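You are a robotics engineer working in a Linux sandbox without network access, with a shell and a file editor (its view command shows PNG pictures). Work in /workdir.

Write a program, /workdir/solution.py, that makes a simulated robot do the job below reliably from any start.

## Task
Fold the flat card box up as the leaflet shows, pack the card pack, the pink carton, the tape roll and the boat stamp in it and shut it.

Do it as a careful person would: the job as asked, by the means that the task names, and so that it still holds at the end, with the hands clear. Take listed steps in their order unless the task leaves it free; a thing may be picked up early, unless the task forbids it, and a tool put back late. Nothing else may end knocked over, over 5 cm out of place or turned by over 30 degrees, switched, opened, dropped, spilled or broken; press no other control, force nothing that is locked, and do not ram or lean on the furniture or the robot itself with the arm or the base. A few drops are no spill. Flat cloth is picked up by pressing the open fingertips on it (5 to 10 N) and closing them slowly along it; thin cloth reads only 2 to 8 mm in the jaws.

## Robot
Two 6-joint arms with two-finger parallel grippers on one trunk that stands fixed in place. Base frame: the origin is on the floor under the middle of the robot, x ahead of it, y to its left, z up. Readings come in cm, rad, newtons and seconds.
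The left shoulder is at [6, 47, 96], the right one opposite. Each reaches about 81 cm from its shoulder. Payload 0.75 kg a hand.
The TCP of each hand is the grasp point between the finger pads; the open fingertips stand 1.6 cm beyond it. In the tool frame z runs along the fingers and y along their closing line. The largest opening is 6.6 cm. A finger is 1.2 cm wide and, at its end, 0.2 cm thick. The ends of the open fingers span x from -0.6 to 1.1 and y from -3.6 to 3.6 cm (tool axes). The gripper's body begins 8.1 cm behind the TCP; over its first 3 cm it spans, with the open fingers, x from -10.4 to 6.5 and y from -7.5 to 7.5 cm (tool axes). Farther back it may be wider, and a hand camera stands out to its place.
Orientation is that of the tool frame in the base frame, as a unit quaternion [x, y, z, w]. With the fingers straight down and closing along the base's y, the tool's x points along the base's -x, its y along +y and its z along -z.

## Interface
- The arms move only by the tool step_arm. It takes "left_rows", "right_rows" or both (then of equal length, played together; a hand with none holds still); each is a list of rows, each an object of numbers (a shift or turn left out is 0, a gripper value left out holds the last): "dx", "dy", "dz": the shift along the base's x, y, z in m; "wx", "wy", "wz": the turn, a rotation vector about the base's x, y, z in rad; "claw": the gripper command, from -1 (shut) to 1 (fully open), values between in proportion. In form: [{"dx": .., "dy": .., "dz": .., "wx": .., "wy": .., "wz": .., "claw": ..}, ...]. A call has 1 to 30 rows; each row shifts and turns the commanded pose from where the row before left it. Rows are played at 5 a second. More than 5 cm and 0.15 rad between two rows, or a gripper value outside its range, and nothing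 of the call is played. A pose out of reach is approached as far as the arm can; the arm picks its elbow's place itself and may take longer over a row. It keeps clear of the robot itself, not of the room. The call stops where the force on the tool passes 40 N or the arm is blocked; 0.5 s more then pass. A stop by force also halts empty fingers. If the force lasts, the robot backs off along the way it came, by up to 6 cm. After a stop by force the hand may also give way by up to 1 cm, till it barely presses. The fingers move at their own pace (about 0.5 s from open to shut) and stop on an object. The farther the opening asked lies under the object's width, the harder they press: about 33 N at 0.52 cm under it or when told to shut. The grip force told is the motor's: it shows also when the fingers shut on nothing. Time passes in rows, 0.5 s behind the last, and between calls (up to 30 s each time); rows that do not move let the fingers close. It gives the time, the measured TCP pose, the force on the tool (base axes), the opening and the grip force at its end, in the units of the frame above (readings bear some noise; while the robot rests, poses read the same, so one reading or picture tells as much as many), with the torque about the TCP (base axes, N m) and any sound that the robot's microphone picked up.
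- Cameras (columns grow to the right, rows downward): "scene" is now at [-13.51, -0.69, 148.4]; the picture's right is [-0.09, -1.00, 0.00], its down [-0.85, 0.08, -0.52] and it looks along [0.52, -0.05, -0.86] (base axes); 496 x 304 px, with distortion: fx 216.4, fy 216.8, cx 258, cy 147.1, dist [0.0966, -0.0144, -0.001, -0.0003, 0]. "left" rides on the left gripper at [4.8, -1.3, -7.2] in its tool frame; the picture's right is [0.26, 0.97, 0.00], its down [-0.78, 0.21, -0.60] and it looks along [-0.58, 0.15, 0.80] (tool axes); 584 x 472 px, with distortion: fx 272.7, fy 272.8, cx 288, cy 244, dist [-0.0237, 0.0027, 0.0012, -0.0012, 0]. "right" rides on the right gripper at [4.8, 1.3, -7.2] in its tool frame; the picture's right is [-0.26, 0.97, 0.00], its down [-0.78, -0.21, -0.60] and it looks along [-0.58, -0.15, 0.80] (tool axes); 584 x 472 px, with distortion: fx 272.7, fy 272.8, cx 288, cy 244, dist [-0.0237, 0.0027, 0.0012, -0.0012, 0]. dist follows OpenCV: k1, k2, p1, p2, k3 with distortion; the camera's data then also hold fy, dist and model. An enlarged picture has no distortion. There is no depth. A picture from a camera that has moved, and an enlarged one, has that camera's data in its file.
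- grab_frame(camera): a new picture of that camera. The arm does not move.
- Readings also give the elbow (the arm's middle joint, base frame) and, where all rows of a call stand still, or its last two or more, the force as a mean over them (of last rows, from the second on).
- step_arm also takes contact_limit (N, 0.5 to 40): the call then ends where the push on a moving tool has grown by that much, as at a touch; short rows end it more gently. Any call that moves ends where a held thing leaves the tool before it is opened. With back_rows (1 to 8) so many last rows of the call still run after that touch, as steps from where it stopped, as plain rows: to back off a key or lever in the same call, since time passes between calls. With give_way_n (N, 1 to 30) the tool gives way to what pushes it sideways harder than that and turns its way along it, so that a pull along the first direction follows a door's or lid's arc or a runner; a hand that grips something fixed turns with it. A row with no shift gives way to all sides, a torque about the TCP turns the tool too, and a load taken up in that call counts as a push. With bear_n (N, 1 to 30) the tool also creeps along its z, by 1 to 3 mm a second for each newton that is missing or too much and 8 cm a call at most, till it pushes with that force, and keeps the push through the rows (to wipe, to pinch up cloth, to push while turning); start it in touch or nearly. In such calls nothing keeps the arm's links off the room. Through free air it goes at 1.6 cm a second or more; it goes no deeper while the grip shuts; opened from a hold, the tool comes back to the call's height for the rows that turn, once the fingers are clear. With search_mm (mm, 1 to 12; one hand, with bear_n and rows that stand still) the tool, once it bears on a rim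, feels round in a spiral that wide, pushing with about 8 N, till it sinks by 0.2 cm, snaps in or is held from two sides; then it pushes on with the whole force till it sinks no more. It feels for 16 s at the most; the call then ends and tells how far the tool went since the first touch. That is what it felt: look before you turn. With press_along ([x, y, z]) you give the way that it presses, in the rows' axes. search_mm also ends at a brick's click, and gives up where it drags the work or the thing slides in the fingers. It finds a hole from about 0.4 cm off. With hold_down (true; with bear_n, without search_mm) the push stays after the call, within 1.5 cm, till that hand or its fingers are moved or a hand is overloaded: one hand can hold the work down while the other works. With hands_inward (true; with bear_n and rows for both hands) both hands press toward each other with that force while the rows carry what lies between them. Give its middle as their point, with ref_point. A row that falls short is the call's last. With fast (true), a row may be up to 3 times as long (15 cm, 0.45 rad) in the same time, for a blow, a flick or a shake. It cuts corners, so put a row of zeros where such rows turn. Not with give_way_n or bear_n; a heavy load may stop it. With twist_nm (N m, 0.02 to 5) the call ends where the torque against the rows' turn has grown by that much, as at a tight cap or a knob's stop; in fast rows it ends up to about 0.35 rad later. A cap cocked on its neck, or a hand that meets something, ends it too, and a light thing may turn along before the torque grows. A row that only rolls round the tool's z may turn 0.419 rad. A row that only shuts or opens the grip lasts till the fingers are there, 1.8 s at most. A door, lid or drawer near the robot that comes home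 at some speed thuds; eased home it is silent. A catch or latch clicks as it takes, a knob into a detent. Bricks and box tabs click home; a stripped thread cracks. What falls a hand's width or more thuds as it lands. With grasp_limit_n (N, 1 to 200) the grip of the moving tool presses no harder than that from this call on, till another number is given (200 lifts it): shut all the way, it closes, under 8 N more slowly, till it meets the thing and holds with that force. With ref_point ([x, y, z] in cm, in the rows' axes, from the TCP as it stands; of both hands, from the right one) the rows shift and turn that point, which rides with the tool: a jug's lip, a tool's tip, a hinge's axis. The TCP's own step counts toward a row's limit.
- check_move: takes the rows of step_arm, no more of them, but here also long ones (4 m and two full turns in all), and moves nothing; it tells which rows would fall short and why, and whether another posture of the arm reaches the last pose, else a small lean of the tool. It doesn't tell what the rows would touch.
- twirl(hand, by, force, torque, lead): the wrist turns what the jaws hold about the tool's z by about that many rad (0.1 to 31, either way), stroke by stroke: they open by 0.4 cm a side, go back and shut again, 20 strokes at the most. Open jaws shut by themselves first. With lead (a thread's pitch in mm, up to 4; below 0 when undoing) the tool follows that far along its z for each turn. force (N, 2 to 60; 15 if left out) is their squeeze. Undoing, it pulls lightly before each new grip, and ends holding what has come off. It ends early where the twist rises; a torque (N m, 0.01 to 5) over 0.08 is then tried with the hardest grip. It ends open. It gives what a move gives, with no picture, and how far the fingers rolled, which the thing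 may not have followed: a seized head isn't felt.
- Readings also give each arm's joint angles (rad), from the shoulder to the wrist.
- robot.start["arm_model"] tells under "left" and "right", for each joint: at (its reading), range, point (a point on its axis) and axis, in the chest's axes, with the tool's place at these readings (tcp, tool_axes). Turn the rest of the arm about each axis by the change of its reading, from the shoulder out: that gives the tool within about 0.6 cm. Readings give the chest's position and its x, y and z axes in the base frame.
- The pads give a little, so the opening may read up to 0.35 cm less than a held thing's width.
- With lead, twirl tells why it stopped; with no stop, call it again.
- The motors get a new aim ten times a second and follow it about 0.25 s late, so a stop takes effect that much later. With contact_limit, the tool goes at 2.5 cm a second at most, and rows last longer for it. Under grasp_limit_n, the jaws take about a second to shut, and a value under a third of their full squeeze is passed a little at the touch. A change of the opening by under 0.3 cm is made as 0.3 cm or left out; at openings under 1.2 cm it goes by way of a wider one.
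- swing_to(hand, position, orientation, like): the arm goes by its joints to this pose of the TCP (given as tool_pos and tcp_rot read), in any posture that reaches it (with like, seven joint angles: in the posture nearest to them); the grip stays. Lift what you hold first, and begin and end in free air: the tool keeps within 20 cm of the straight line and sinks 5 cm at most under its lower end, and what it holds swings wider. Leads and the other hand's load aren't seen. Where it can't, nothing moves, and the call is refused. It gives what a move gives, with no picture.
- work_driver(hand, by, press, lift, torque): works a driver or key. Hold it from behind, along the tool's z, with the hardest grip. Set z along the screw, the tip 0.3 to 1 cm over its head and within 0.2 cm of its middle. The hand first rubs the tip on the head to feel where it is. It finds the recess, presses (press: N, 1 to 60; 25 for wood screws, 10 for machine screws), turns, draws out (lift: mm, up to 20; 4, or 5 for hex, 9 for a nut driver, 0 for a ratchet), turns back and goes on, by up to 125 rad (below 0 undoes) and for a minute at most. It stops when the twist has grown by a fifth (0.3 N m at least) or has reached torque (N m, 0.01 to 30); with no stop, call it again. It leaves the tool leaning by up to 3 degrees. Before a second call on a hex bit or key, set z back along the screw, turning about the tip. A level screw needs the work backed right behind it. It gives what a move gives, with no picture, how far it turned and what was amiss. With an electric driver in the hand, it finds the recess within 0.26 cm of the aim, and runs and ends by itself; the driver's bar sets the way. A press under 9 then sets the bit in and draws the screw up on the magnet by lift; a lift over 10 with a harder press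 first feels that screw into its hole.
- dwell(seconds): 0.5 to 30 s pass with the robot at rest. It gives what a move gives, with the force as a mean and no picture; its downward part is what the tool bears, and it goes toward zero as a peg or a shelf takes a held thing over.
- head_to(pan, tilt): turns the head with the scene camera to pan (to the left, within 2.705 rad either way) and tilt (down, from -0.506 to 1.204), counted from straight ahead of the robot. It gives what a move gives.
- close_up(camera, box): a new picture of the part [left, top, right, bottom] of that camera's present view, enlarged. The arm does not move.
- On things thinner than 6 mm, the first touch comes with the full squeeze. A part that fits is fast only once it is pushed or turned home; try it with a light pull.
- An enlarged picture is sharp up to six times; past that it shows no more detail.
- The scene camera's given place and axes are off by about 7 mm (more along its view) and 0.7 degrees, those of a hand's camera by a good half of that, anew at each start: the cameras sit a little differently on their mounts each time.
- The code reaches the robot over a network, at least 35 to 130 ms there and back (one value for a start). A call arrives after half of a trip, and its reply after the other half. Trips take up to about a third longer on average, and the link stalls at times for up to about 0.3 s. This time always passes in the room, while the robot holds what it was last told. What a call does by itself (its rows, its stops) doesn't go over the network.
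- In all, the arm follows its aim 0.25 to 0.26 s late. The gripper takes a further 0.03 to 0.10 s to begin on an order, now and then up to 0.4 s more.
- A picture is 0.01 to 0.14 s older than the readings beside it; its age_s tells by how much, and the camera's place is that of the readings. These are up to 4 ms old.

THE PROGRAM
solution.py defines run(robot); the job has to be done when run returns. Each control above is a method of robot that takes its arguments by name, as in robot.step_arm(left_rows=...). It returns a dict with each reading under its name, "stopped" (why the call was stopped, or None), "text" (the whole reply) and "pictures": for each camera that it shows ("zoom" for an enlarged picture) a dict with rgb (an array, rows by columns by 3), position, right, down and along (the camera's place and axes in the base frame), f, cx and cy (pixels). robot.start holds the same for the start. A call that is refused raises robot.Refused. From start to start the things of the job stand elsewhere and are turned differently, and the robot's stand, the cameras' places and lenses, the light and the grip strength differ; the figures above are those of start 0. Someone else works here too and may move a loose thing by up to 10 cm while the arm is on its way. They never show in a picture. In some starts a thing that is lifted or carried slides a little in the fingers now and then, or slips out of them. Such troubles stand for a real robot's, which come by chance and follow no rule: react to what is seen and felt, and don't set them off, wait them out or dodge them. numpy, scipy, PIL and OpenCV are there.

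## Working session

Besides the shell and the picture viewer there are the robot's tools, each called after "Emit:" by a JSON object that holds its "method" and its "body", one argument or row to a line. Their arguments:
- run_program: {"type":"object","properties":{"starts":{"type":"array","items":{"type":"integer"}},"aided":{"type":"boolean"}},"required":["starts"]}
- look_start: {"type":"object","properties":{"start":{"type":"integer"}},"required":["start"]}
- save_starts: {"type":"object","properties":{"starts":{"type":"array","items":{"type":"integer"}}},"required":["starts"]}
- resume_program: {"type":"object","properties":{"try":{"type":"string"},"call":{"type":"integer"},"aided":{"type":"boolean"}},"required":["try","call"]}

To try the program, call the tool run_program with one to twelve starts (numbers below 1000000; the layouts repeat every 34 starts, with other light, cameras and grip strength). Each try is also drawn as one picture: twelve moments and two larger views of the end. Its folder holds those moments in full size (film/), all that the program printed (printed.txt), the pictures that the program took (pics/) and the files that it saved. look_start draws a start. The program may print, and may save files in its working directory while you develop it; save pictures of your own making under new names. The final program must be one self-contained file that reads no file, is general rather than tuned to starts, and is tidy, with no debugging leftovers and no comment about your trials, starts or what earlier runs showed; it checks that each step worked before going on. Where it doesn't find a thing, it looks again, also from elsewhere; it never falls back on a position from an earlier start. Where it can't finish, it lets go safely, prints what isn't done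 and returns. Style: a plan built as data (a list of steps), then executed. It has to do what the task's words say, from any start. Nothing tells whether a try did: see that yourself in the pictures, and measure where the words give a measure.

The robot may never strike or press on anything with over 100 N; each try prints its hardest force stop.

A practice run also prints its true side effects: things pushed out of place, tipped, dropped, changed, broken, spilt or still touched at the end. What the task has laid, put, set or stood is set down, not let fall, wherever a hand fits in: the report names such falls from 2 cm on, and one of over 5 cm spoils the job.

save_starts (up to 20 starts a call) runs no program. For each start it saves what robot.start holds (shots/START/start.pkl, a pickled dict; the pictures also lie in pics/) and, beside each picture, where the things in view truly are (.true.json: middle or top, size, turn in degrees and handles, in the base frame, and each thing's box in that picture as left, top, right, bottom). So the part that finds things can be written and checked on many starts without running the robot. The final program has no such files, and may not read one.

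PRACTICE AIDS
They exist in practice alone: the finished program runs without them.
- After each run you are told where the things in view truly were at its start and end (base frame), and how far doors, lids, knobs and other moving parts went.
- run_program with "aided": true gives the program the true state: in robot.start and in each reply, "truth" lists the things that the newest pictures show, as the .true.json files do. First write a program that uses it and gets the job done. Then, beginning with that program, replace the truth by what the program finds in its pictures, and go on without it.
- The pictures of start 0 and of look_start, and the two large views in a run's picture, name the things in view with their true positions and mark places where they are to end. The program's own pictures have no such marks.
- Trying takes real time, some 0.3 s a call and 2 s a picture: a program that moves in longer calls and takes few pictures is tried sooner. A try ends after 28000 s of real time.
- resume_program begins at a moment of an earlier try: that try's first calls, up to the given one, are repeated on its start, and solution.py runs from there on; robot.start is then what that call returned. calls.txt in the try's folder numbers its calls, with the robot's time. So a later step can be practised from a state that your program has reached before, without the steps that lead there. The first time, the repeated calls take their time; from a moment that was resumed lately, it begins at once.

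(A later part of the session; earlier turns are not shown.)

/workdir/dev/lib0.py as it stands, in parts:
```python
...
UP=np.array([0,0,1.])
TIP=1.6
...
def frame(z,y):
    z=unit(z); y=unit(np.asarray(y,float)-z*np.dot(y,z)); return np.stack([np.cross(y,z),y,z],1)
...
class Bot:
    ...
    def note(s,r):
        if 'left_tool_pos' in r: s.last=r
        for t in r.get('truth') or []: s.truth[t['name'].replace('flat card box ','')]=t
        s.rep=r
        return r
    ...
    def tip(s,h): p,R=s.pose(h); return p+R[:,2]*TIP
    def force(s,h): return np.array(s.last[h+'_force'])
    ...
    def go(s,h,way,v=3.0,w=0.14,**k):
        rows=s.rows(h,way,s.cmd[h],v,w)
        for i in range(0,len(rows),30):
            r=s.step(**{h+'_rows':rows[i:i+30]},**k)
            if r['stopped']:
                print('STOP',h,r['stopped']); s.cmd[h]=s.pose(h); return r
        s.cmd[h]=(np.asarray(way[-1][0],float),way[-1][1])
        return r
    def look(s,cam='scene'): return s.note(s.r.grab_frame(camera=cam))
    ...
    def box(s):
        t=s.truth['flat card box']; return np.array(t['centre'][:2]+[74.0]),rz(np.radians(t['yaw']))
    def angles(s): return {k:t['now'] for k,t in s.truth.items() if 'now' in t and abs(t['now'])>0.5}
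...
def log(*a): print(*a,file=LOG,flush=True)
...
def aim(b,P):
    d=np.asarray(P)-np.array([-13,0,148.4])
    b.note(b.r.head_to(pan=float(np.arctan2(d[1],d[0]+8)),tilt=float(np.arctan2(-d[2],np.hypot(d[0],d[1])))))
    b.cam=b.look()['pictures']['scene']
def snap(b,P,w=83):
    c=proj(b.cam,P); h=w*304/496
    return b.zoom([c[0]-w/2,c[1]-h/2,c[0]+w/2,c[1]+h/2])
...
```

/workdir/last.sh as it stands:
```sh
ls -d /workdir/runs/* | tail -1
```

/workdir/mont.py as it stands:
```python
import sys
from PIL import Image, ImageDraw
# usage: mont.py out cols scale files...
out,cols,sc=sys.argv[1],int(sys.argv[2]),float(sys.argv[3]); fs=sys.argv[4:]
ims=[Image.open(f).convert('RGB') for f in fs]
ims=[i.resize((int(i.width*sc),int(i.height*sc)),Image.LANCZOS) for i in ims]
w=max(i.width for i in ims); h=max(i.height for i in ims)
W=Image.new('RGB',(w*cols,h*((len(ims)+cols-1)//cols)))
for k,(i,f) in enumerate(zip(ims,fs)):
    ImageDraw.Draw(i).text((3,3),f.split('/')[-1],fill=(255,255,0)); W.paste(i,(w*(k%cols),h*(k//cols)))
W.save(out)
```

```bash
cd /workdir; L=$(./last.sh); tail -n +4 $L/log.txt; python3 mont.py tmp/a.png 5 0.5 $(ls $L/pics/*left.png | tail -n +3 | head -10)
```

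```text
flat [-13.97   2.14   0.02] [-7.38  2.07  0.37] 6.6 0.0 [-7.44  1.73  9.1 ] {} [0.  0.  0.1] -33.0 0 None
sq [-13.42   2.08   0.03] [-7.45  2.03  0.32] 5.98 0.0 [-7.54  2.98  6.3 ] {} [ 0.14 -0.03  0.1 ] -32.0 0 None
sq [-13.07   2.06   0.06] [-7.41  2.05  0.35] 5.67 0.1 [-6.4   2.52  6.2 ] {} [0.22 0.03 0.1 ] -32.0 0 None
sq [-12.76   2.07   0.07] [-7.4   2.05  0.33] 5.36 0.2 [-7.04  2.58  5.7 ] {} [0.22 0.03 0.1 ] -32.0 0 None
sq [-12.53   2.     0.06] [-7.38  2.04  0.33] 5.15 3.1 [-6.71  2.44  5.9 ] {} [ 0.41 -0.09  0.1 ] -33.0 0 None
roll 1 [-12.41   1.96   0.38] [-7.26  1.95  0.32] 5.15 2.6 [-6.95  1.33  6.2 ] {'left side': 1.6} [ 0.47 -0.17  0.1 ] -34.0 0 None
roll 5 [-12.31   1.9    0.72] [-7.27  1.88  0.33] 5.05 0.1 [-6.76  0.5   5.1 ] {'left side': 1.4} [ 0.47 -0.17  0.1 ] -34.0 0 None
roll 10 [-12.03   1.85   1.12] [-7.36  1.82  0.35] 4.74 0.1 [-6.84  0.8   4.2 ] {'left side': 1.4} [ 0.47 -0.17  0.1 ] -34.0 0 None
roll 15 [-11.93   1.81   1.53] [-7.35  1.79  0.33] 4.74 0.0 [-7.98  0.9   4.4 ] {'left side': 1.4} [ 0.41 -0.09  0.1 ] -34.0 0 None
roll 22 [-11.52   1.77   1.98] [-7.46  1.73  0.37] 4.37 0.1 [-9.61  1.39  9.2 ] {'left side': 1.4} [ 0.41 -0.09  0.1 ] -34.0 0 None
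roll 30 [-10.87   1.76   2.38] [-7.44  1.71  0.39] 3.97 0.1 [-10.02   1.48   9.6 ] {'left side': 1.4} [ 0.41 -0.09  0.1 ] -34.0 0 None
roll 30 [-10.09   1.93   1.89] [-7.49  1.92  0.37] 3.01 0.0 [-9.82  2.45  7.5 ] {'left side': 1.4} [ 0.64 -0.06  0.1 ] -34.0 0 None
roll 30 [-9.23  1.93  1.37] [-7.49  1.93  0.36] 2.01 0.1 [-10.68   2.49   7.2 ] {'left side': 1.3} [ 0.86 -0.04  0.1 ] -34.0 0 None
open [-12.3    2.03   3.56] [-6.59  1.98  0.37] 6.54 0.1 [10.81 -2.88  6.5 ] {'left side': 1.4, 'left back ear': 0.6} [1.66 0.01 0.1 ] -34.0 0 None
up [-13.13   2.15   8.53] [-7.52  2.16  5.16] 6.54 0.1 [ 1.94 -0.41 -4.6 ] {'left side': 1.4, 'left back ear': 0.6} [1.53 0.04 0.1 ] -34.0 0 None
wait [-13.01   2.1    8.85] [-7.38  2.09  5.52] 6.54 0.1 [ 3.22 -0.18 -1.8 ] {'left side': 1.4, 'left back ear': 0.6} [1.53 0.04 0.1 ] -34.0 0 None
```

View /workdir/tmp/a.png

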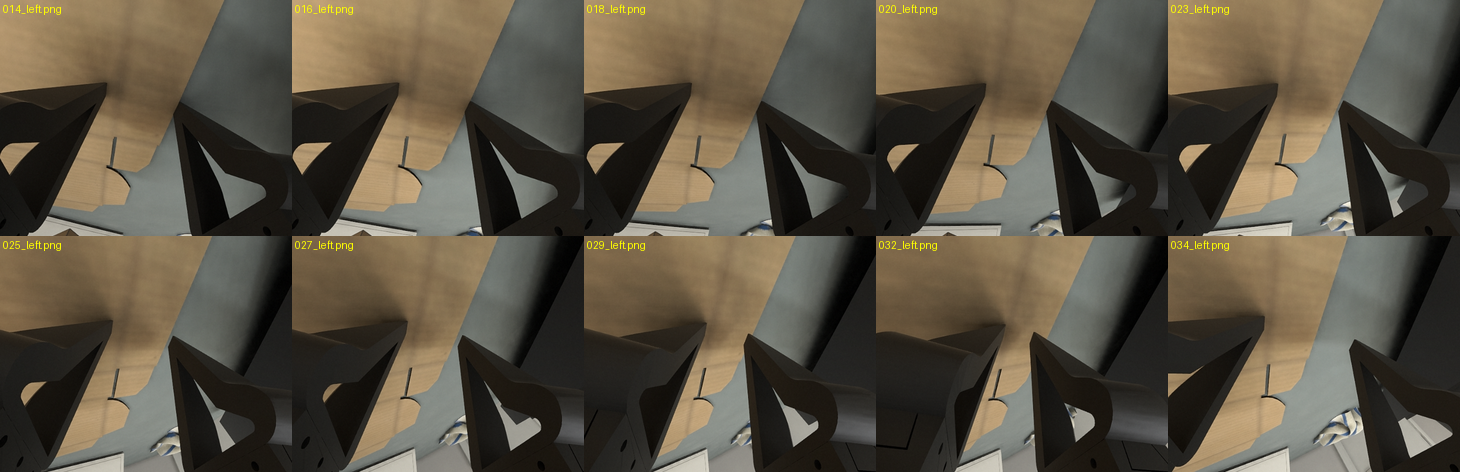

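```bash
cd /workdir; cat > dev/e3.py <<'EOF'
def claw_of(w): return float(np.clip(w/3.3-1,-1,1))
def run(robot):
    b=Bot(robot); o,B=b.box(); U,V=B[:,0],B[:,1]
    aim(b,o); h='left'
    def W(u,v,w): return o+B@[u,v,w]
    def rep(t):
        T=b.truth['flat card box']; p,R=b.pose(h); w=b.last[h+'_gripper_width']
        log(t,B.T@(b.tip(h)+R[:,1]*w/2-o),B.T@(b.tip(h)-R[:,1]*w/2-o),w,b.last[h+'_finger_force'],B.T@b.force(h),b.angles(),B.T@(T['centre']-o),T['yaw'],T['tilt'],b.rep['stopped'])
    R0=frame(-UP,-U)
    if R0[:,0]@V>0: R0=frame(-UP,U)
    def pose(inner,roll,w,claw=None):
        Q=Rot.from_rotvec(V*np.radians(roll)).as_matrix(); R=Q@R0
        return (inner-Q@U*w/2-TIP*R[:,2],R,claw_of(w) if claw is None else claw)
    v=2; ui=-6.7
    b.go(h,[pose(W(ui,v,10),-6,6.6)])
    for lim in (6,10,16):
        b.look(); o,B=b.box()
        b.go(h,[pose(W(ui,v,3),-6,6.6),pose(W(ui,v,0.8),-5,6.6)],grasp_limit_n=200)
        z=-0.4-lim*0.02
        b.go(h,[pose(W(ui,v,z),-2.5,6.6)],v=0.3,w=0.03); rep('flat')
        b.go(h,[pose(W(ui,v,z),-2.5,5.6,-1)]*5,v=0.3,grasp_limit_n=lim); rep('sq')
        b.go(h,[b.cmd[h]]*5); rep('sq')
        for roll in (0,3,7,12,20):
            w=b.last[h+'_gripper_width']
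            if w<2: break
            b.go(h,[pose(W(ui,v,z),roll,w,-1)]*2,v=0.3,w=0.02); rep('roll %d'%roll)
        b.look(h)
        b.go(h,[pose(W(ui,v,0.5),roll,6.6)]*3); rep('open')
        b.go(h,[pose(W(ui,v,6),roll,6.6)]); b.look(h); rep('up')
        if b.angles().get('left side',0)>10: break
    b.note(robot.dwell(seconds=20)); snap(b,W(-10,0,1)); rep('wait')
EOF
cat dev/lib0.py dev/e3.py > solution.py
```

```text
(no output)
```

Emit:
{"method": "run_program", "body": {
  "starts": [0],
  "aided": true
}}

```text
start 0: the program ran to its end; ended at 73 s after 45 calls; force stops 0; side effects: none; picture: runs/012_start0/film.png
truly, at the start (base frame, cm): flat card box middle [35.0, 12.6, 74.1], turned -33.0 degrees; card pack middle [58.3, -3.3, 75.7], turned -46.0 degrees; flat card box inside top [35.1, 12.7, 74.3], turned -33.0 degrees; pink carton middle [64.1, -10.2, 75.7], turned -57.0 degrees; tape roll middle [50.7, -9.1, 75.7], turned 130.0 degrees; boat stamp middle [56.2, -15.6, 75.7], turned -40.0 degrees; flat card box back wall middle [39.7, 20.0, 74.1], turned to -0.0 degrees (shut 90.0, open 0.0); flat card box right side middle [44.1, 6.7, 74.1], turned to 0.0 degrees (shut 90.0, open 0.0); flat card box right back ear middle [48.8, 14.1, 74.1], turned to 0.0 degrees (shut 90.0, open 0.0); flat card box front wall middle [30.2, 5.1, 74.1], turned to -0.0 degrees (shut 90.0, open 0.0); flat card box lid middle [44.2, 27.0, 74.1], turned to -0.0 degrees (shut 90.0, open 0.0); flat card box left side middle [25.9, 18.4, 74.1], turned to 0.0 degrees (shut 90.0, open 0.0); flat card box left back ear middle [30.6, 25.8, 74.1], turned to 0.0 degrees (shut 90.0, open 0.0); flat card box right front ear middle [39.2,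 -0.9, 74.1], turned to -0.0 degrees (shut 90.0, open 0.0); flat card box right lid wing middle [52.6, 22.0, 74.1], turned to 0.0 degrees (shut 90.0, open 0.0); flat card box wall top middle [28.9, 3.0, 74.1], turned to -0.0 degrees (shut 90.0, open 0.0)
truly, at the end (base frame, cm): flat card box middle [37.6, 10.6, 74.1], turned -36.0 degrees; card pack middle [58.3, -3.3, 75.7], turned -46.0 degrees; flat card box inside top [37.7, 10.7, 74.3], turned -36.0 degrees; pink carton middle [64.1, -10.2, 75.7], turned -57.0 degrees; tape roll middle [50.7, -9.1, 75.7], turned 130.0 degrees; boat stamp middle [56.2, -15.6, 75.7], turned -40.0 degrees; flat card box left side middle [28.8, 16.9, 74.4], turned to 5.4 degrees (shut 90.0, open 0.0); flat card box left back ear middle [34.0, 24.0, 74.4], turned to 0.4 degrees (shut 90.0, open 0.0); flat card box left front ear middle [23.6, 9.6, 74.4], turned to -0.0 degrees (shut 90.0, open 0.0); flat card box back wall middle [42.8, 17.8, 74.1], turned to -0.0 degrees (shut 90.0, open 0.0); flat card box left lid wing middle [39.9, 30.4, 74.2], turned to 0.0 degrees (shut 90.0, open 0.0); flat card box front wall middle [32.4, 3.5, 74.2], turned to 0.3 degrees (shut 90.0, open 0.0); flat card box wall top middle [31.0, 1.4, 74.2], turned to -0.0 degrees (shut 90.0, open 0.0); flat card box lid middle [47.6, 24.5, 74.1], turned to 0.0 degrees (shut 90.0, open 0.0); flat card box inner wall middle [29.5, -0.5, 74.2], turned to -0.0 degrees (shut 90.0, open 0.0); flat card box right side middle [46.4, 4.3, 74.2], turned to 0.2 degrees (shut 90.0, open 0.0)
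truly, parts that move: flat card box back wall turns from 90 (shut) to 0 (open) degrees: -0 at the start, -0 to 0.1 on the way, -0 at the end; flat card box right side turns from 90 (shut) to 0 (open) degrees: 0 at the start, 0 to 0.2 on the way, 0.2 at the end; flat card box right back ear turns from 90 (shut) to 0 (open) degrees: 0 at the start, 0 to 0 on the way, 0 at the end; flat card box front wall turns from 90 (shut) to 0 (open) degrees: -0 at the start, -0 to 0.6 on the way, 0.3 at the end; flat card box lid turns from 90 (shut) to 0 (open) degrees: -0 at the start, -0.1 to -0 on the way, 0 at the end; flat card box left side turns from 90 (shut) to 0 (open) degrees: 0 at the start, 0 to 24.2 on the way, 5.4 at the end; flat card box left back ear turns from 90 (shut) to 0 (open) degrees: 0 at the start, 0 to 0.4 on the way, 0.4 at the end; flat card box right front ear turns from 90 (shut) to 0 (open) degrees: -0 at the start, -0 to -0 on the way, -0 at the end
```

```bash
cd /workdir; L=$(./last.sh); cat $L/log.txt
```

```text
flat [-13.65   2.03  -0.01] [-7.06  1.99  0.31] 6.6 0.1 [-7.87  2.76 11.5 ] {} [0.  0.  0.1] -33.0 0 None
sq [-12.62   1.95   0.03] [-7.02  1.96  0.31] 5.61 4.4 [-6.73  1.    8.2 ] {} [ 0.33 -0.14  0.1 ] -33.0 0 None
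sq [-12.61   1.95   0.04] [-7.    1.95  0.31] 5.61 4.6 [-5.75  1.87  7.8 ] {} [ 0.33 -0.14  0.1 ] -33.0 0 None
roll 0 [-12.57   1.91   0.28] [-6.96  1.9   0.34] 5.61 4.5 [-7.74  2.37 10.7 ] {'left side': 2.9} [ 0.33 -0.14  0.1 ] -33.0 0 None
roll 3 [-11.53   1.92   0.49] [-7.51  1.91  0.33] 4.03 1.2 [-4.06  1.66  4.5 ] {'left side': 1.2} [-0.17 -0.11  0.1 ] -33.0 0 None
roll 7 [-9.76  1.86  0.52] [-8.25  1.85  0.34] 1.52 0.0 [-5.    1.64  4.6 ] {'left side': 1.2} [-0.8  -0.05  0.1 ] -34.0 0 None
open [-13.76   2.18   2.01] [-7.34  2.2   0.61] 6.57 0.1 [-3.89  2.13 -1.7 ] {'left side': 1.2} [ 0.55 -0.12  0.1 ] -34.0 0 None
up [-13.77   2.09   7.02] [-7.37  2.09  5.56] 6.57 0.1 [ 0.6  -0.92 -5.8 ] {'left side': 1.2} [ 0.55 -0.12  0.1 ] -34.0 0 None
flat [-13.61   1.98   0.  ] [-7.02  2.05  0.36] 6.6 1.7 [-7.89  2.76 12.5 ] {'left side': 1.2} [0.  0.  0.1] -34.0 0 None
sq [-12.57   1.86   0.02] [-6.93  1.94  0.3 ] 5.64 8.6 [-9.33  2.39 11.5 ] {'left side': 1.1} [ 0.33 -0.14  0.1 ] -34.0 0 None
sq [-12.55   1.85   0.02] [-6.91  1.93  0.3 ] 5.64 8.7 [-9.94  2.58 12.6 ] {'left side': 1.1} [ 0.42 -0.08  0.1 ] -34.0 0 None
roll 0 [-12.54   1.79   0.25] [-6.9   1.88  0.33] 5.64 8.4 [-9.36  2.61  9.9 ] {'left side': 3.9} [ 0.42 -0.08  0.1 ] -34.0 0 None
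roll 3 [-12.51   1.76   0.53] [-7.    1.85  0.33] 5.52 9.0 [-7.36  1.43  9.6 ] {'left side': 7.7} [ 0.42 -0.08  0.1 ] -34.0 0 None
roll 7 [-12.37   1.68   0.94] [-6.92  1.75  0.32] 5.49 9.4 [-9.1   1.34 11.7 ] {'left side': 13.4} [ 0.42 -0.08  0.1 ] -34.0 0 None
roll 12 [-11.26   1.7    1.06] [-7.68  1.76  0.34] 3.66 0.3 [-4.75  0.78  5.  ] {'left side': 1.0} [-0.22 -0.03  0.1 ] -34.0 0 None
roll 20 [-8.79  1.93  0.49] [-8.79  1.93  0.49] 0.0 0.1 [-3.91  0.26  1.7 ] {'left side': 1.0} [-0.72 -0.    0.1 ] -35.0 0 None
open [-13.19   1.88   2.7 ] [-7.01  1.96  0.4 ] 6.6 0.0 [ 8.53 -2.45 -2.6 ] {'left side': 1.1} [0.8  0.06 0.1 ] -34.0 0 None
up [-13.53   1.93   7.87] [-7.37  2.03  5.51] 6.6 0.1 [ 0.44  0.06 -4.5 ] {'left side': 1.1} [0.8  0.06 0.1 ] -34.0 0 None
flat [-13.64   1.89   0.01] [-7.05  1.95  0.33] 6.6 0.1 [-10.39   2.52  19.6 ] {'left side': 1.1} [0.  0.  0.1] -34.0 0 None
sq [-12.48   1.74   0.04] [-7.07  1.83  0.3 ] 5.42 15.5 [-10.83   2.1   16.9 ] {'front wall': 0.6, 'left side': 1.8} [ 0.42 -0.08  0.1 ] -34.0 0 None
sq [-12.45   1.74   0.03] [-7.04  1.83  0.31] 5.42 15.1 [-9.63  0.5  17.4 ] {'front wall': 0.6, 'left side': 1.8} [ 0.42 -0.08  0.1 ] -34.0 0 None
roll 0 [-12.17   1.68   0.2 ] [-7.02  1.76  0.3 ] 5.15 15.6 [-9.17  2.5  15.1 ] {'left side': 4.3} [ 0.75 -0.22  0.1 ] -34.0 0 None
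roll 3 [-12.07   1.59   0.51] [-6.96  1.64  0.29] 5.12 13.9 [-10.13   1.25  14.5 ] {'left side': 8.6} [ 0.75 -0.22  0.1 ] -34.0 0 None
roll 7 [-11.83   1.54   0.84] [-7.12  1.6   0.32] 4.74 12.3 [-9.86  1.92 15.9 ] {'left side': 13.0} [ 0.97 -0.19  0.1 ] -34.0 0 None
roll 12 [-11.33   1.51   1.12] [-7.38  1.55  0.31] 4.03 15.1 [-10.27   2.    13.7 ] {'left side': 16.2} [ 1.44 -0.35  0.1 ] -35.0 0 None
roll 20 [-10.87   1.43   1.67] [-7.08  1.44  0.32] 4.03 14.9 [-11.6    1.46  14.6 ] {'left side': 24.2} [ 1.67 -0.32  0.1 ] -35.0 0 None
open [-13.16   1.76   2.66] [-6.96  1.84  0.38] 6.6 0.1 [ 8.06 -2.29 -3.5 ] {'left side': 5.4} [ 1.91 -0.16  0.1 ] -36.0 0 None
up [-13.51   1.83   7.78] [-7.35  1.93  5.43] 6.6 0.1 [-0.5   0.03 -5.9 ] {'left side': 5.4} [ 1.91 -0.16  0.1 ] -36.0 0 None
wait [-13.23   1.84   8.15] [-7.04  1.93  5.85] 6.6 0.1 [ 2.42 -1.62 -2.2 ] {'left side': 5.4} [ 1.91 -0.16  0.1 ] -36.0 0 None
```

```bash
cd /workdir; cat > dev/e3.py <<'EOF'
def claw_of(w): return float(np.clip(w/3.3-1,-1,1))
def run(robot):
    b=Bot(robot); o,B=b.box(); U,V=B[:,0],B[:,1]
    aim(b,o); h='left'
    def W(u,v,w): return o+B@[u,v,w]
    def rep(t):
        T=b.truth['flat card box']; p,R=b.pose(h); w=b.last[h+'_gripper_width']
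        log(t,B.T@(b.tip(h)+R[:,1]*w/2-o),B.T@(b.tip(h)-R[:,1]*w/2-o),w,b.last[h+'_finger_force'],B.T@b.force(h),b.angles(),B.T@(T['centre']-o),T['yaw'],T['tilt'],b.rep['stopped'] or '')
    R0=frame(-UP,-U)
    if R0[:,0]@V>0: R0=frame(-UP,U)
    def pose(inner,roll,w,claw=None):
        Q=Rot.from_rotvec(V*np.radians(roll)).as_matrix(); R=Q@R0
        return (inner-Q@U*w/2-TIP*R[:,2],R,claw_of(w) if claw is None else claw)
    v=2; ui=-6.6
    b.go(h,[pose(W(ui,v,10),-6,6.6),pose(W(ui,v,3),-6,6.6),pose(W(ui,v,0.8),-5,6.6)])
    z=-0.8; ui+=0.5
    b.go(h,[pose(W(ui,v,z),-2.5,6.6)],v=0.3,w=0.03); rep('flat')
    b.go(h,[pose(W(ui,v,z),-2.5,5.8,-1)]*6,v=0.3,grasp_limit_n=14); rep('sq')
    for roll in (5,12,20,28,36):
        w=b.last[h+'_gripper_width']
        if w<2: break
        b.go(h,[pose(W(ui,v,z),roll,w,-1)],v=0.3,w=0.03); rep('roll %d'%roll)
    b.look(h)
    b.go(h,[pose(W(ui,v,0.8),roll,w,-1),pose(W(ui,v,0.8),roll,6.6),pose(W(ui,v,2),0,6.6)],grasp_limit_n=200); b.look(h); rep('up')
    o,B=b.box(); ui=-7.3; z=-0.4
    b.go(h,[pose(W(ui,v,0.8),1,6.6),pose(W(ui+.3,v,z),1,6.6)],v=0.5); rep('down')
    for w in (5,4,3,2):
        b.go(h,[pose(W(ui+.3,v,z),1,w)]*2,v=0.5); rep('close')
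    b.look(h)
    for roll in (15,30,40):
        b.go(h,[pose(W(ui+.3,v,z),roll,2)],v=0.5,w=0.06); rep('over %d'%roll)
        b.go(h,[pose(W(ui+.3,v,z),-5,2)],v=0.5,w=0.06); rep('back')
    b.look(h)
    b.go(h,[pose(W(ui+.3,v,1),-5,4),pose(W(ui+.3,v,7),-5,4)]); rep('up')
    b.note(robot.dwell(seconds=30)); snap(b,W(-10,0,1)); rep('wait')
    b.note(robot.dwell(seconds=30)); rep('wait')
EOF
cat dev/lib0.py dev/e3.py > solution.py
```

```text
(no output)
```

Emit:
{"method": "run_program", "body": {
  "starts": [0],
  "aided": true
}}

```text
start 0: the program ran to its end; ended at 98 s after 27 calls; force stops 0; side effects: none; picture: runs/013_start0/film.png
truly, at the start (base frame, cm): flat card box middle [35.0, 12.6, 74.1], turned -33.0 degrees; card pack middle [58.3, -3.3, 75.7], turned -46.0 degrees; flat card box inside top [35.1, 12.7, 74.3], turned -33.0 degrees; pink carton middle [64.1, -10.2, 75.7], turned -57.0 degrees; tape roll middle [50.7, -9.1, 75.7], turned 130.0 degrees; boat stamp middle [56.2, -15.6, 75.7], turned -40.0 degrees; flat card box back wall middle [39.7, 20.0, 74.1], turned to -0.0 degrees (shut 90.0, open 0.0); flat card box right side middle [44.1, 6.7, 74.1], turned to 0.0 degrees (shut 90.0, open 0.0); flat card box right back ear middle [48.8, 14.1, 74.1], turned to 0.0 degrees (shut 90.0, open 0.0); flat card box front wall middle [30.2, 5.1, 74.1], turned to -0.0 degrees (shut 90.0, open 0.0); flat card box lid middle [44.2, 27.0, 74.1], turned to -0.0 degrees (shut 90.0, open 0.0); flat card box left side middle [25.9, 18.4, 74.1], turned to 0.0 degrees (shut 90.0, open 0.0); flat card box left back ear middle [30.6, 25.8, 74.1], turned to 0.0 degrees (shut 90.0, open 0.0); flat card box right front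 ear middle [39.2, -0.9, 74.1], turned to -0.0 degrees (shut 90.0, open 0.0); flat card box right lid wing middle [52.6, 22.0, 74.1], turned to 0.0 degrees (shut 90.0, open 0.0); flat card box wall top middle [28.9, 3.0, 74.1], turned to -0.0 degrees (shut 90.0, open 0.0)
truly, at the end (base frame, cm): flat card box middle [34.1, 13.0, 74.2], turned -35.0 degrees; card pack middle [58.3, -3.3, 75.7], turned -46.0 degrees; flat card box inside top [34.2, 13.2, 74.3], turned -35.0 degrees; pink carton middle [64.1, -10.2, 75.7], turned -57.0 degrees; tape roll middle [50.7, -9.1, 75.7], turned 130.0 degrees; boat stamp middle [56.2, -15.6, 75.7], turned -40.0 degrees; flat card box left side middle [25.2, 19.3, 74.2], turned to 0.0 degrees (shut 90.0, open 0.0); flat card box left back ear middle [30.3, 26.4, 74.2], turned to 0.3 degrees (shut 90.0, open 0.0); flat card box back wall middle [39.1, 20.3, 74.2], turned to 0.0 degrees (shut 90.0, open 0.0); flat card box left front ear middle [20.0, 11.8, 74.2], turned to 0.0 degrees (shut 90.0, open 0.0); flat card box front wall middle [29.0, 5.8, 74.2], turned to 0.1 degrees (shut 90.0, open 0.0); flat card box left lid wing middle [36.0, 32.9, 74.2], turned to 0.0 degrees (shut 90.0, open 0.0); flat card box wall top middle [27.6, 3.8, 74.2], turned to -0.0 degrees (shut 90.0, open 0.0); flat card box lid middle [43.9, 27.1, 74.2], turned to -0.0 degrees (shut 90.0, open 0.0); flat card box inner wall middle [26.2, 1.8, 74.2], turned to -0.0 degrees (shut 90.0, open 0.0); flat card box right side middle [42.9, 6.8, 74.2], turned to 0.2 degrees (shut 90.0, open 0.0)
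truly, parts that move: flat card box back wall turns from 90 (shut) to 0 (open) degrees: -0 at the start, -0 to 0.1 on the way, 0 at the end; flat card box right side turns from 90 (shut) to 0 (open) degrees: 0 at the start, 0 to 0.2 on the way, 0.2 at the end; flat card box right back ear turns from 90 (shut) to 0 (open) degrees: 0 at the start, 0 to 0 on the way, 0 at the end; flat card box front wall turns from 90 (shut) to 0 (open) degrees: -0 at the start, -0 to 0.2 on the way, 0.1 at the end; flat card box lid turns from 90 (shut) to 0 (open) degrees: -0 at the start, -0.1 to -0 on the way, -0 at the end; flat card box left side turns from 90 (shut) to 0 (open) degrees: 0 at the start, 0 to 0.8 on the way, 0 at the end; flat card box left back ear turns from 90 (shut) to 0 (open) degrees: 0 at the start, 0 to 0.3 on the way, 0.3 at the end; flat card box right front ear turns from 90 (shut) to 0 (open) degrees: -0 at the start, -0 to -0 on the way, -0 at the end
```

```bash
cd /workdir; L=$(./last.sh); cat $L/log.txt; python3 mont.py tmp/a.png 5 0.5 $(ls $L/pics/*left.png | tail -n +2) $L/pics/*zoom.png
```

```text
flat [-13.37   2.18   0.  ] [-6.78  2.09  0.28] 6.6 0.2 [-18.05   5.21  26.5 ] {} [0.  0.  0.1] -33.0 0 
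sq [-12.2    1.99   0.  ] [-6.47  1.97  0.28] 5.74 11.7 [-11.58   3.33  19.5 ] {} [ 0.69 -0.15  0.1 ] -33.0 0 
roll 5 [-10.59   1.88   0.57] [-6.94  1.87  0.32] 3.66 0.4 [-1.45 -0.7   6.5 ] {'left side': 0.8} [ 0.33 -0.14  0.1 ] -33.0 0 
roll 12 [-8.09  1.84  0.33] [-8.09  1.84  0.33] 0.0 0.0 [-5.53  1.18  5.3 ] {'left side': 0.8} [-0.67 -0.08  0.1 ] -34.0 0 
up [-13.03   2.18   2.03] [-6.46  2.17  1.91] 6.57 0.1 [ 6.78 -1.08 -4.8 ] {'left side': 0.8} [-0.94 -0.02  0.1 ] -34.0 0 
down [-13.83   2.05   0.44] [-7.26  2.16  0.32] 6.57 0.1 [-3.75  0.73  4.2 ] {'left side': 0.8} [0.  0.  0.1] -34.0 0 
close [-12.31   1.91   0.38] [-7.41  2.01  0.3 ] 4.9 0.2 [-8.89  2.09  7.7 ] {'left side': 0.8} [ 0.19 -0.11  0.1 ] -34.0 0 
close [-11.41   1.93   0.4 ] [-7.44  1.98  0.32] 3.97 0.1 [-7.3   1.35  6.6 ] {'left side': 0.8} [ 0.25 -0.19  0.1 ] -34.0 0 
close [-10.4    1.93   0.36] [-7.46  1.97  0.32] 2.94 0.1 [-8.41  1.2   7.  ] {'left side': 0.8} [ 0.39 -0.22  0.1 ] -34.0 0 
close [-9.47  1.92  0.35] [-7.46  1.95  0.32] 2.01 0.0 [-8.5   1.51  6.7 ] {'left side': 0.8} [ 0.47 -0.16  0.1 ] -34.0 0 
over 15 [-9.3   1.75  0.84] [-7.38  1.76  0.34] 1.98 0.0 [-8.55  1.23  7.  ] {'left side': 0.8} [ 0.61 -0.19  0.1 ] -34.0 0 
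back [-9.03  2.02  0.31] [-6.93  2.06  0.49] 2.11 2.3 [-1.44  0.35 15.4 ] {} [ 0.83 -0.16  0.1 ] -34.0 0 
over 30 [-8.84  1.69  1.34] [-7.08  1.7   0.36] 2.01 0.1 [-5.38 -0.61  6.7 ] {} [ 0.78 -0.08  0.1 ] -34.0 0 
back [-8.96  2.16  0.29] [-6.86  2.19  0.48] 2.11 2.0 [-0.45  1.38 15.4 ] {} [ 0.78 -0.08  0.1 ] -34.0 0 
over 40 [-8.76  1.87  1.67] [-7.2   1.89  0.4 ] 2.01 0.0 [-6.89  1.27  6.2 ] {} [0.58 0.03 0.1 ] -35.0 0 
back [-8.98  2.28  0.29] [-6.88  2.33  0.48] 2.11 2.2 [ 0.02  1.94 15.  ] {} [0.72 0.   0.1 ] -35.0 0 
up [-11.58   2.31   6.39] [-7.6   2.38  6.7 ] 4.0 0.0 [-0.3  -0.08 -5.2 ] {} [-0.03 -0.14  0.2 ] -35.0 0 
wait [-11.3    2.15   6.83] [-7.31  2.23  7.16] 4.0 0.0 [ 0.5  -0.75 -2.2 ] {} [-0.03 -0.14  0.2 ] -35.0 0 
wait [-11.23   2.12   6.96] [-7.25  2.2   7.31] 4.0 0.0 [ 0.75 -0.22 -0.7 ] {} [-0.03 -0.14  0.2 ] -35.0 0 
```

View /workdir/tmp/a.png

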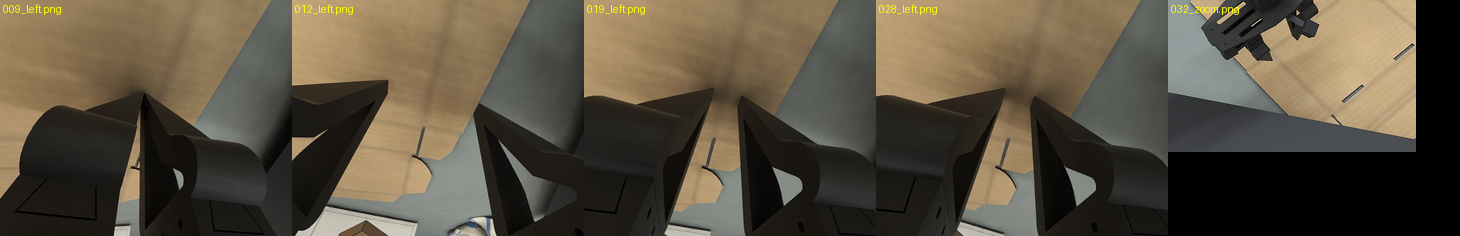

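```bash
cd /workdir; ls; cat dev/lib0.py; cat dev/e3.py; cat last.sh; ls start0 start0/pics; ls shots/0 shots/0/pics
```

```text
dev
last.sh
mont.py
pics
runs
shots
solution.py
start0
tmp
vis.py
import numpy as np, json, pickle
from scipy.spatial.transform import Rotation as Rot
np.set_printoptions(precision=2, suppress=True, linewidth=200)
UP=np.array([0,0,1.])
TIP=1.6
def unit(v): v=np.asarray(v,float); return v/np.linalg.norm(v)
def frame(z,y):
    z=unit(z); y=unit(np.asarray(y,float)-z*np.dot(y,z)); return np.stack([np.cross(y,z),y,z],1)
def rz(a): return Rot.from_euler('z',a).as_matrix()
class Bot:
    def __init__(s,robot):
        s.r=robot; s.last=robot.start; s.cmd={}; s.truth={}
        s.note(robot.start)
        for h in ('left','right'): s.cmd[h]=s.pose(h)
    def note(s,r):
        if 'left_tool_pos' in r: s.last=r
        for t in r.get('truth') or []: s.truth[t['name'].replace('flat card box ','')]=t
        s.rep=r
        return r
    def pose(s,h): return np.array(s.last[h+'_tool_pos'],float),Rot.from_quat(s.last[h+'_tcp_rot']).as_matrix()
    def tip(s,h): p,R=s.pose(h); return p+R[:,2]*TIP
    def force(s,h): return np.array(s.last[h+'_force'])
    def step(s,**k): return s.note(s.r.step_arm(**k))
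    def rows(s,h,way,start=None,v=2.0,w=0.12):
        p,R=start or s.pose(h); out=[]
        for wp in way:
            q,S=wp[0],wp[1]; claw=wp[2] if len(wp)>2 else None
            rv=Rot.from_matrix(S@R.T).as_rotvec(); d=np.asarray(q)-p
            n=int(max(1,np.ceil(np.linalg.norm(d)/v),np.ceil(np.linalg.norm(rv)/w)))
            for i in range(n):
                row=dict(zip(('dx','dy','dz','wx','wy','wz'),map(float,np.r_[d/n/100,rv/n])))
                if claw is not None: row['claw']=float(claw)
                out.append(row)
            p,R=np.asarray(q,float),S
        return out
    def go(s,h,way,v=3.0,w=0.14,**k):
        rows=s.rows(h,way,s.cmd[h],v,w)
        for i in range(0,len(rows),30):
            r=s.step(**{h+'_rows':rows[i:i+30]},**k)
            if r['stopped']:
                print('STOP',h,r['stopped']); s.cmd[h]=s.pose(h); return r
        s.cmd[h]=(np.asarray(way[-1][0],float),way[-1][1])
        return r
    def look(s,cam='scene'): return s.note(s.r.grab_frame(camera=cam))
    def zoom(s,box,cam='scene'): return s.note(s.r.close_up(camera=cam,box=[int(b) for b in box]))
    def box(s):
        t=s.truth['flat card box']; return np.array(t['centre'][:2]+[74.0]),rz(np.radians(t['yaw']))
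    def angles(s): return {k:t['now'] for k,t in s.truth.items() if 'now' in t and abs(t['now'])>0.5}
LOG=open('log.txt','w')
def log(*a): print(*a,file=LOG,flush=True)
def extra(r):
    return [l for l in r['text'].split('\n') if not l.startswith(('time_s','left_','right_','chest','head pan','left joints','right joints'))]
def proj(c,P):
    q=np.asarray(P,float)-c['position']; z=q@c['along']
    return np.stack([c['f']*(q@c['right'])/z+c['cx'],c['f']*(q@c['down'])/z+c['cy']],-1)
def aim(b,P):
    d=np.asarray(P)-np.array([-13,0,148.4])
    b.note(b.r.head_to(pan=float(np.arctan2(d[1],d[0]+8)),tilt=float(np.arctan2(-d[2],np.hypot(d[0],d[1])))))
    b.cam=b.look()['pictures']['scene']
def snap(b,P,w=83):
    c=proj(b.cam,P); h=w*304/496
    return b.zoom([c[0]-w/2,c[1]-h/2,c[0]+w/2,c[1]+h/2])
def touch(b,h,d=(0,0,-1),dist=2.5,lim=5):
    d=unit(d); p,R=b.cmd[h]
    b.go(h,[(p+d*0.8,R)],v=0.4)
    p,R=b.cmd[h]
    rows=b.rows(h,[(p+d*dist,R)],b.cmd[h],v=0.25)
    r=b.step(**{h+'_rows':rows},contact_limit=lim)
    q=b.pose(h)[0]
    b.cmd[h]=(p+d*((q-p)@d),R) if r['stopped'] else (p+d*dist,R)
    log('touch',h,b.tip(h),b.force(h),extra(r))
SH={'left':np.array([6,47,96.]),'right':np.array([6,-47,96.])}
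def polar(h,p,R):
    w=p-R[:,2]*20-SH[h]; a=np.arctan2(w[1],w[0])
    return a,np.hypot(w[0],w[1]),w[2],rz(-a)@R
def unpolar(h,a,r,z,Q):
    R=rz(a)@Q; return SH[h]+np.array([r*np.cos(a),r*np.sin(a),z])+20*R[:,2],R
def transit(b,h,p,R,claw=None):
    a0,r0,z0,Q0=polar(h,*b.cmd[h]); a1,r1,z1,Q1=polar(h,p,R)
    way=[]
    if abs(a1-a0)>0.6:
        rm=min(r0,r1,26)
        for t in np.linspace(0,1,12): way.append(unpolar(h,a0+(a1-a0)*t,rm,z0,Q0))
        a0,r0=a1,rm
    rv=Rot.from_matrix(Q1@Q0.T).as_rotvec()
    for t in np.linspace(0,1,9)[1:]: way.append(unpolar(h,a0+(a1-a0)*t,r0+(r1-r0)*t,z0+(z1-z0)*t,Rot.from_rotvec(rv*t).as_matrix()@Q0)+(claw,))
    r=b.go(h,way,v=4.5); log('transit',h,b.pose(h)[0]-p,extra(r))
def settle(b,h,p,R,n=2):
    for i in range(n):
        q,S=b.pose(h); rv=Rot.from_matrix(R@S.T).as_rotvec()
        c,C=b.cmd[h]; b.go(h,[(c+p-q,Rot.from_rotvec(rv).as_matrix()@C)],v=0.5)
def claw_of(w): return float(np.clip(w/3.3-1,-1,1))
def run(robot):
    b=Bot(robot); o,B=b.box(); U,V=B[:,0],B[:,1]
    aim(b,o); h='left'
    def W(u,v,w): return o+B@[u,v,w]
    def rep(t):
        T=b.truth['flat card box']; p,R=b.pose(h); w=b.last[h+'_gripper_width']
        log(t,B.T@(b.tip(h)+R[:,1]*w/2-o),B.T@(b.tip(h)-R[:,1]*w/2-o),w,b.last[h+'_finger_force'],B.T@b.force(h),b.angles(),B.T@(T['centre']-o),T['yaw'],T['tilt'],b.rep['stopped'] or '')
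    R0=frame(-UP,-U)
    if R0[:,0]@V>0: R0=frame(-UP,U)
    def pose(inner,roll,w,claw=None):
        Q=Rot.from_rotvec(V*np.radians(roll)).as_matrix(); R=Q@R0
        return (inner-Q@U*w/2-TIP*R[:,2],R,claw_of(w) if claw is None else claw)
    v=2; ui=-6.6
    b.go(h,[pose(W(ui,v,10),-6,6.6),pose(W(ui,v,3),-6,6.6),pose(W(ui,v,0.8),-5,6.6)])
    z=-0.8; ui+=0.5
    b.go(h,[pose(W(ui,v,z),-2.5,6.6)],v=0.3,w=0.03); rep('flat')
    b.go(h,[pose(W(ui,v,z),-2.5,5.8,-1)]*6,v=0.3,grasp_limit_n=14); rep('sq')
    for roll in (5,12,20,28,36):
        w=b.last[h+'_gripper_width']
        if w<2: break
        b.go(h,[pose(W(ui,v,z),roll,w,-1)],v=0.3,w=0.03); rep('roll %d'%roll)
    b.look(h)
    b.go(h,[pose(W(ui,v,0.8),roll,w,-1),pose(W(ui,v,0.8),roll,6.6),pose(W(ui,v,2),0,6.6)],grasp_limit_n=200); b.look(h); rep('up')
    o,B=b.box(); ui=-7.3; z=-0.4
    b.go(h,[pose(W(ui,v,0.8),1,6.6),pose(W(ui+.3,v,z),1,6.6)],v=0.5); rep('down')
    for w in (5,4,3,2):
        b.go(h,[pose(W(ui+.3,v,z),1,w)]*2,v=0.5); rep('close')
    b.look(h)
    for roll in (15,30,40):
        b.go(h,[pose(W(ui+.3,v,z),roll,2)],v=0.5,w=0.06); rep('over %d'%roll)
        b.go(h,[pose(W(ui+.3,v,z),-5,2)],v=0.5,w=0.06); rep('back')
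    b.look(h)
    b.go(h,[pose(W(ui+.3,v,1),-5,4),pose(W(ui+.3,v,7),-5,4)]); rep('up')
    b.note(robot.dwell(seconds=30)); snap(b,W(-10,0,1)); rep('wait')
    b.note(robot.dwell(seconds=30)); rep('wait')
ls -d /workdir/runs/* | tail -1
start0:
pics

start0/pics:
000_left.json
000_left.png
000_right.json
000_right.png
000_scene.json
000_scene.png
shots/0:
pics
start.pkl

shots/0/pics:
000_left.json
000_left.png
000_left.true.json
000_right.json
000_right.png
000_right.true.json
000_scene.json
000_scene.png
000_scene.true.json
```

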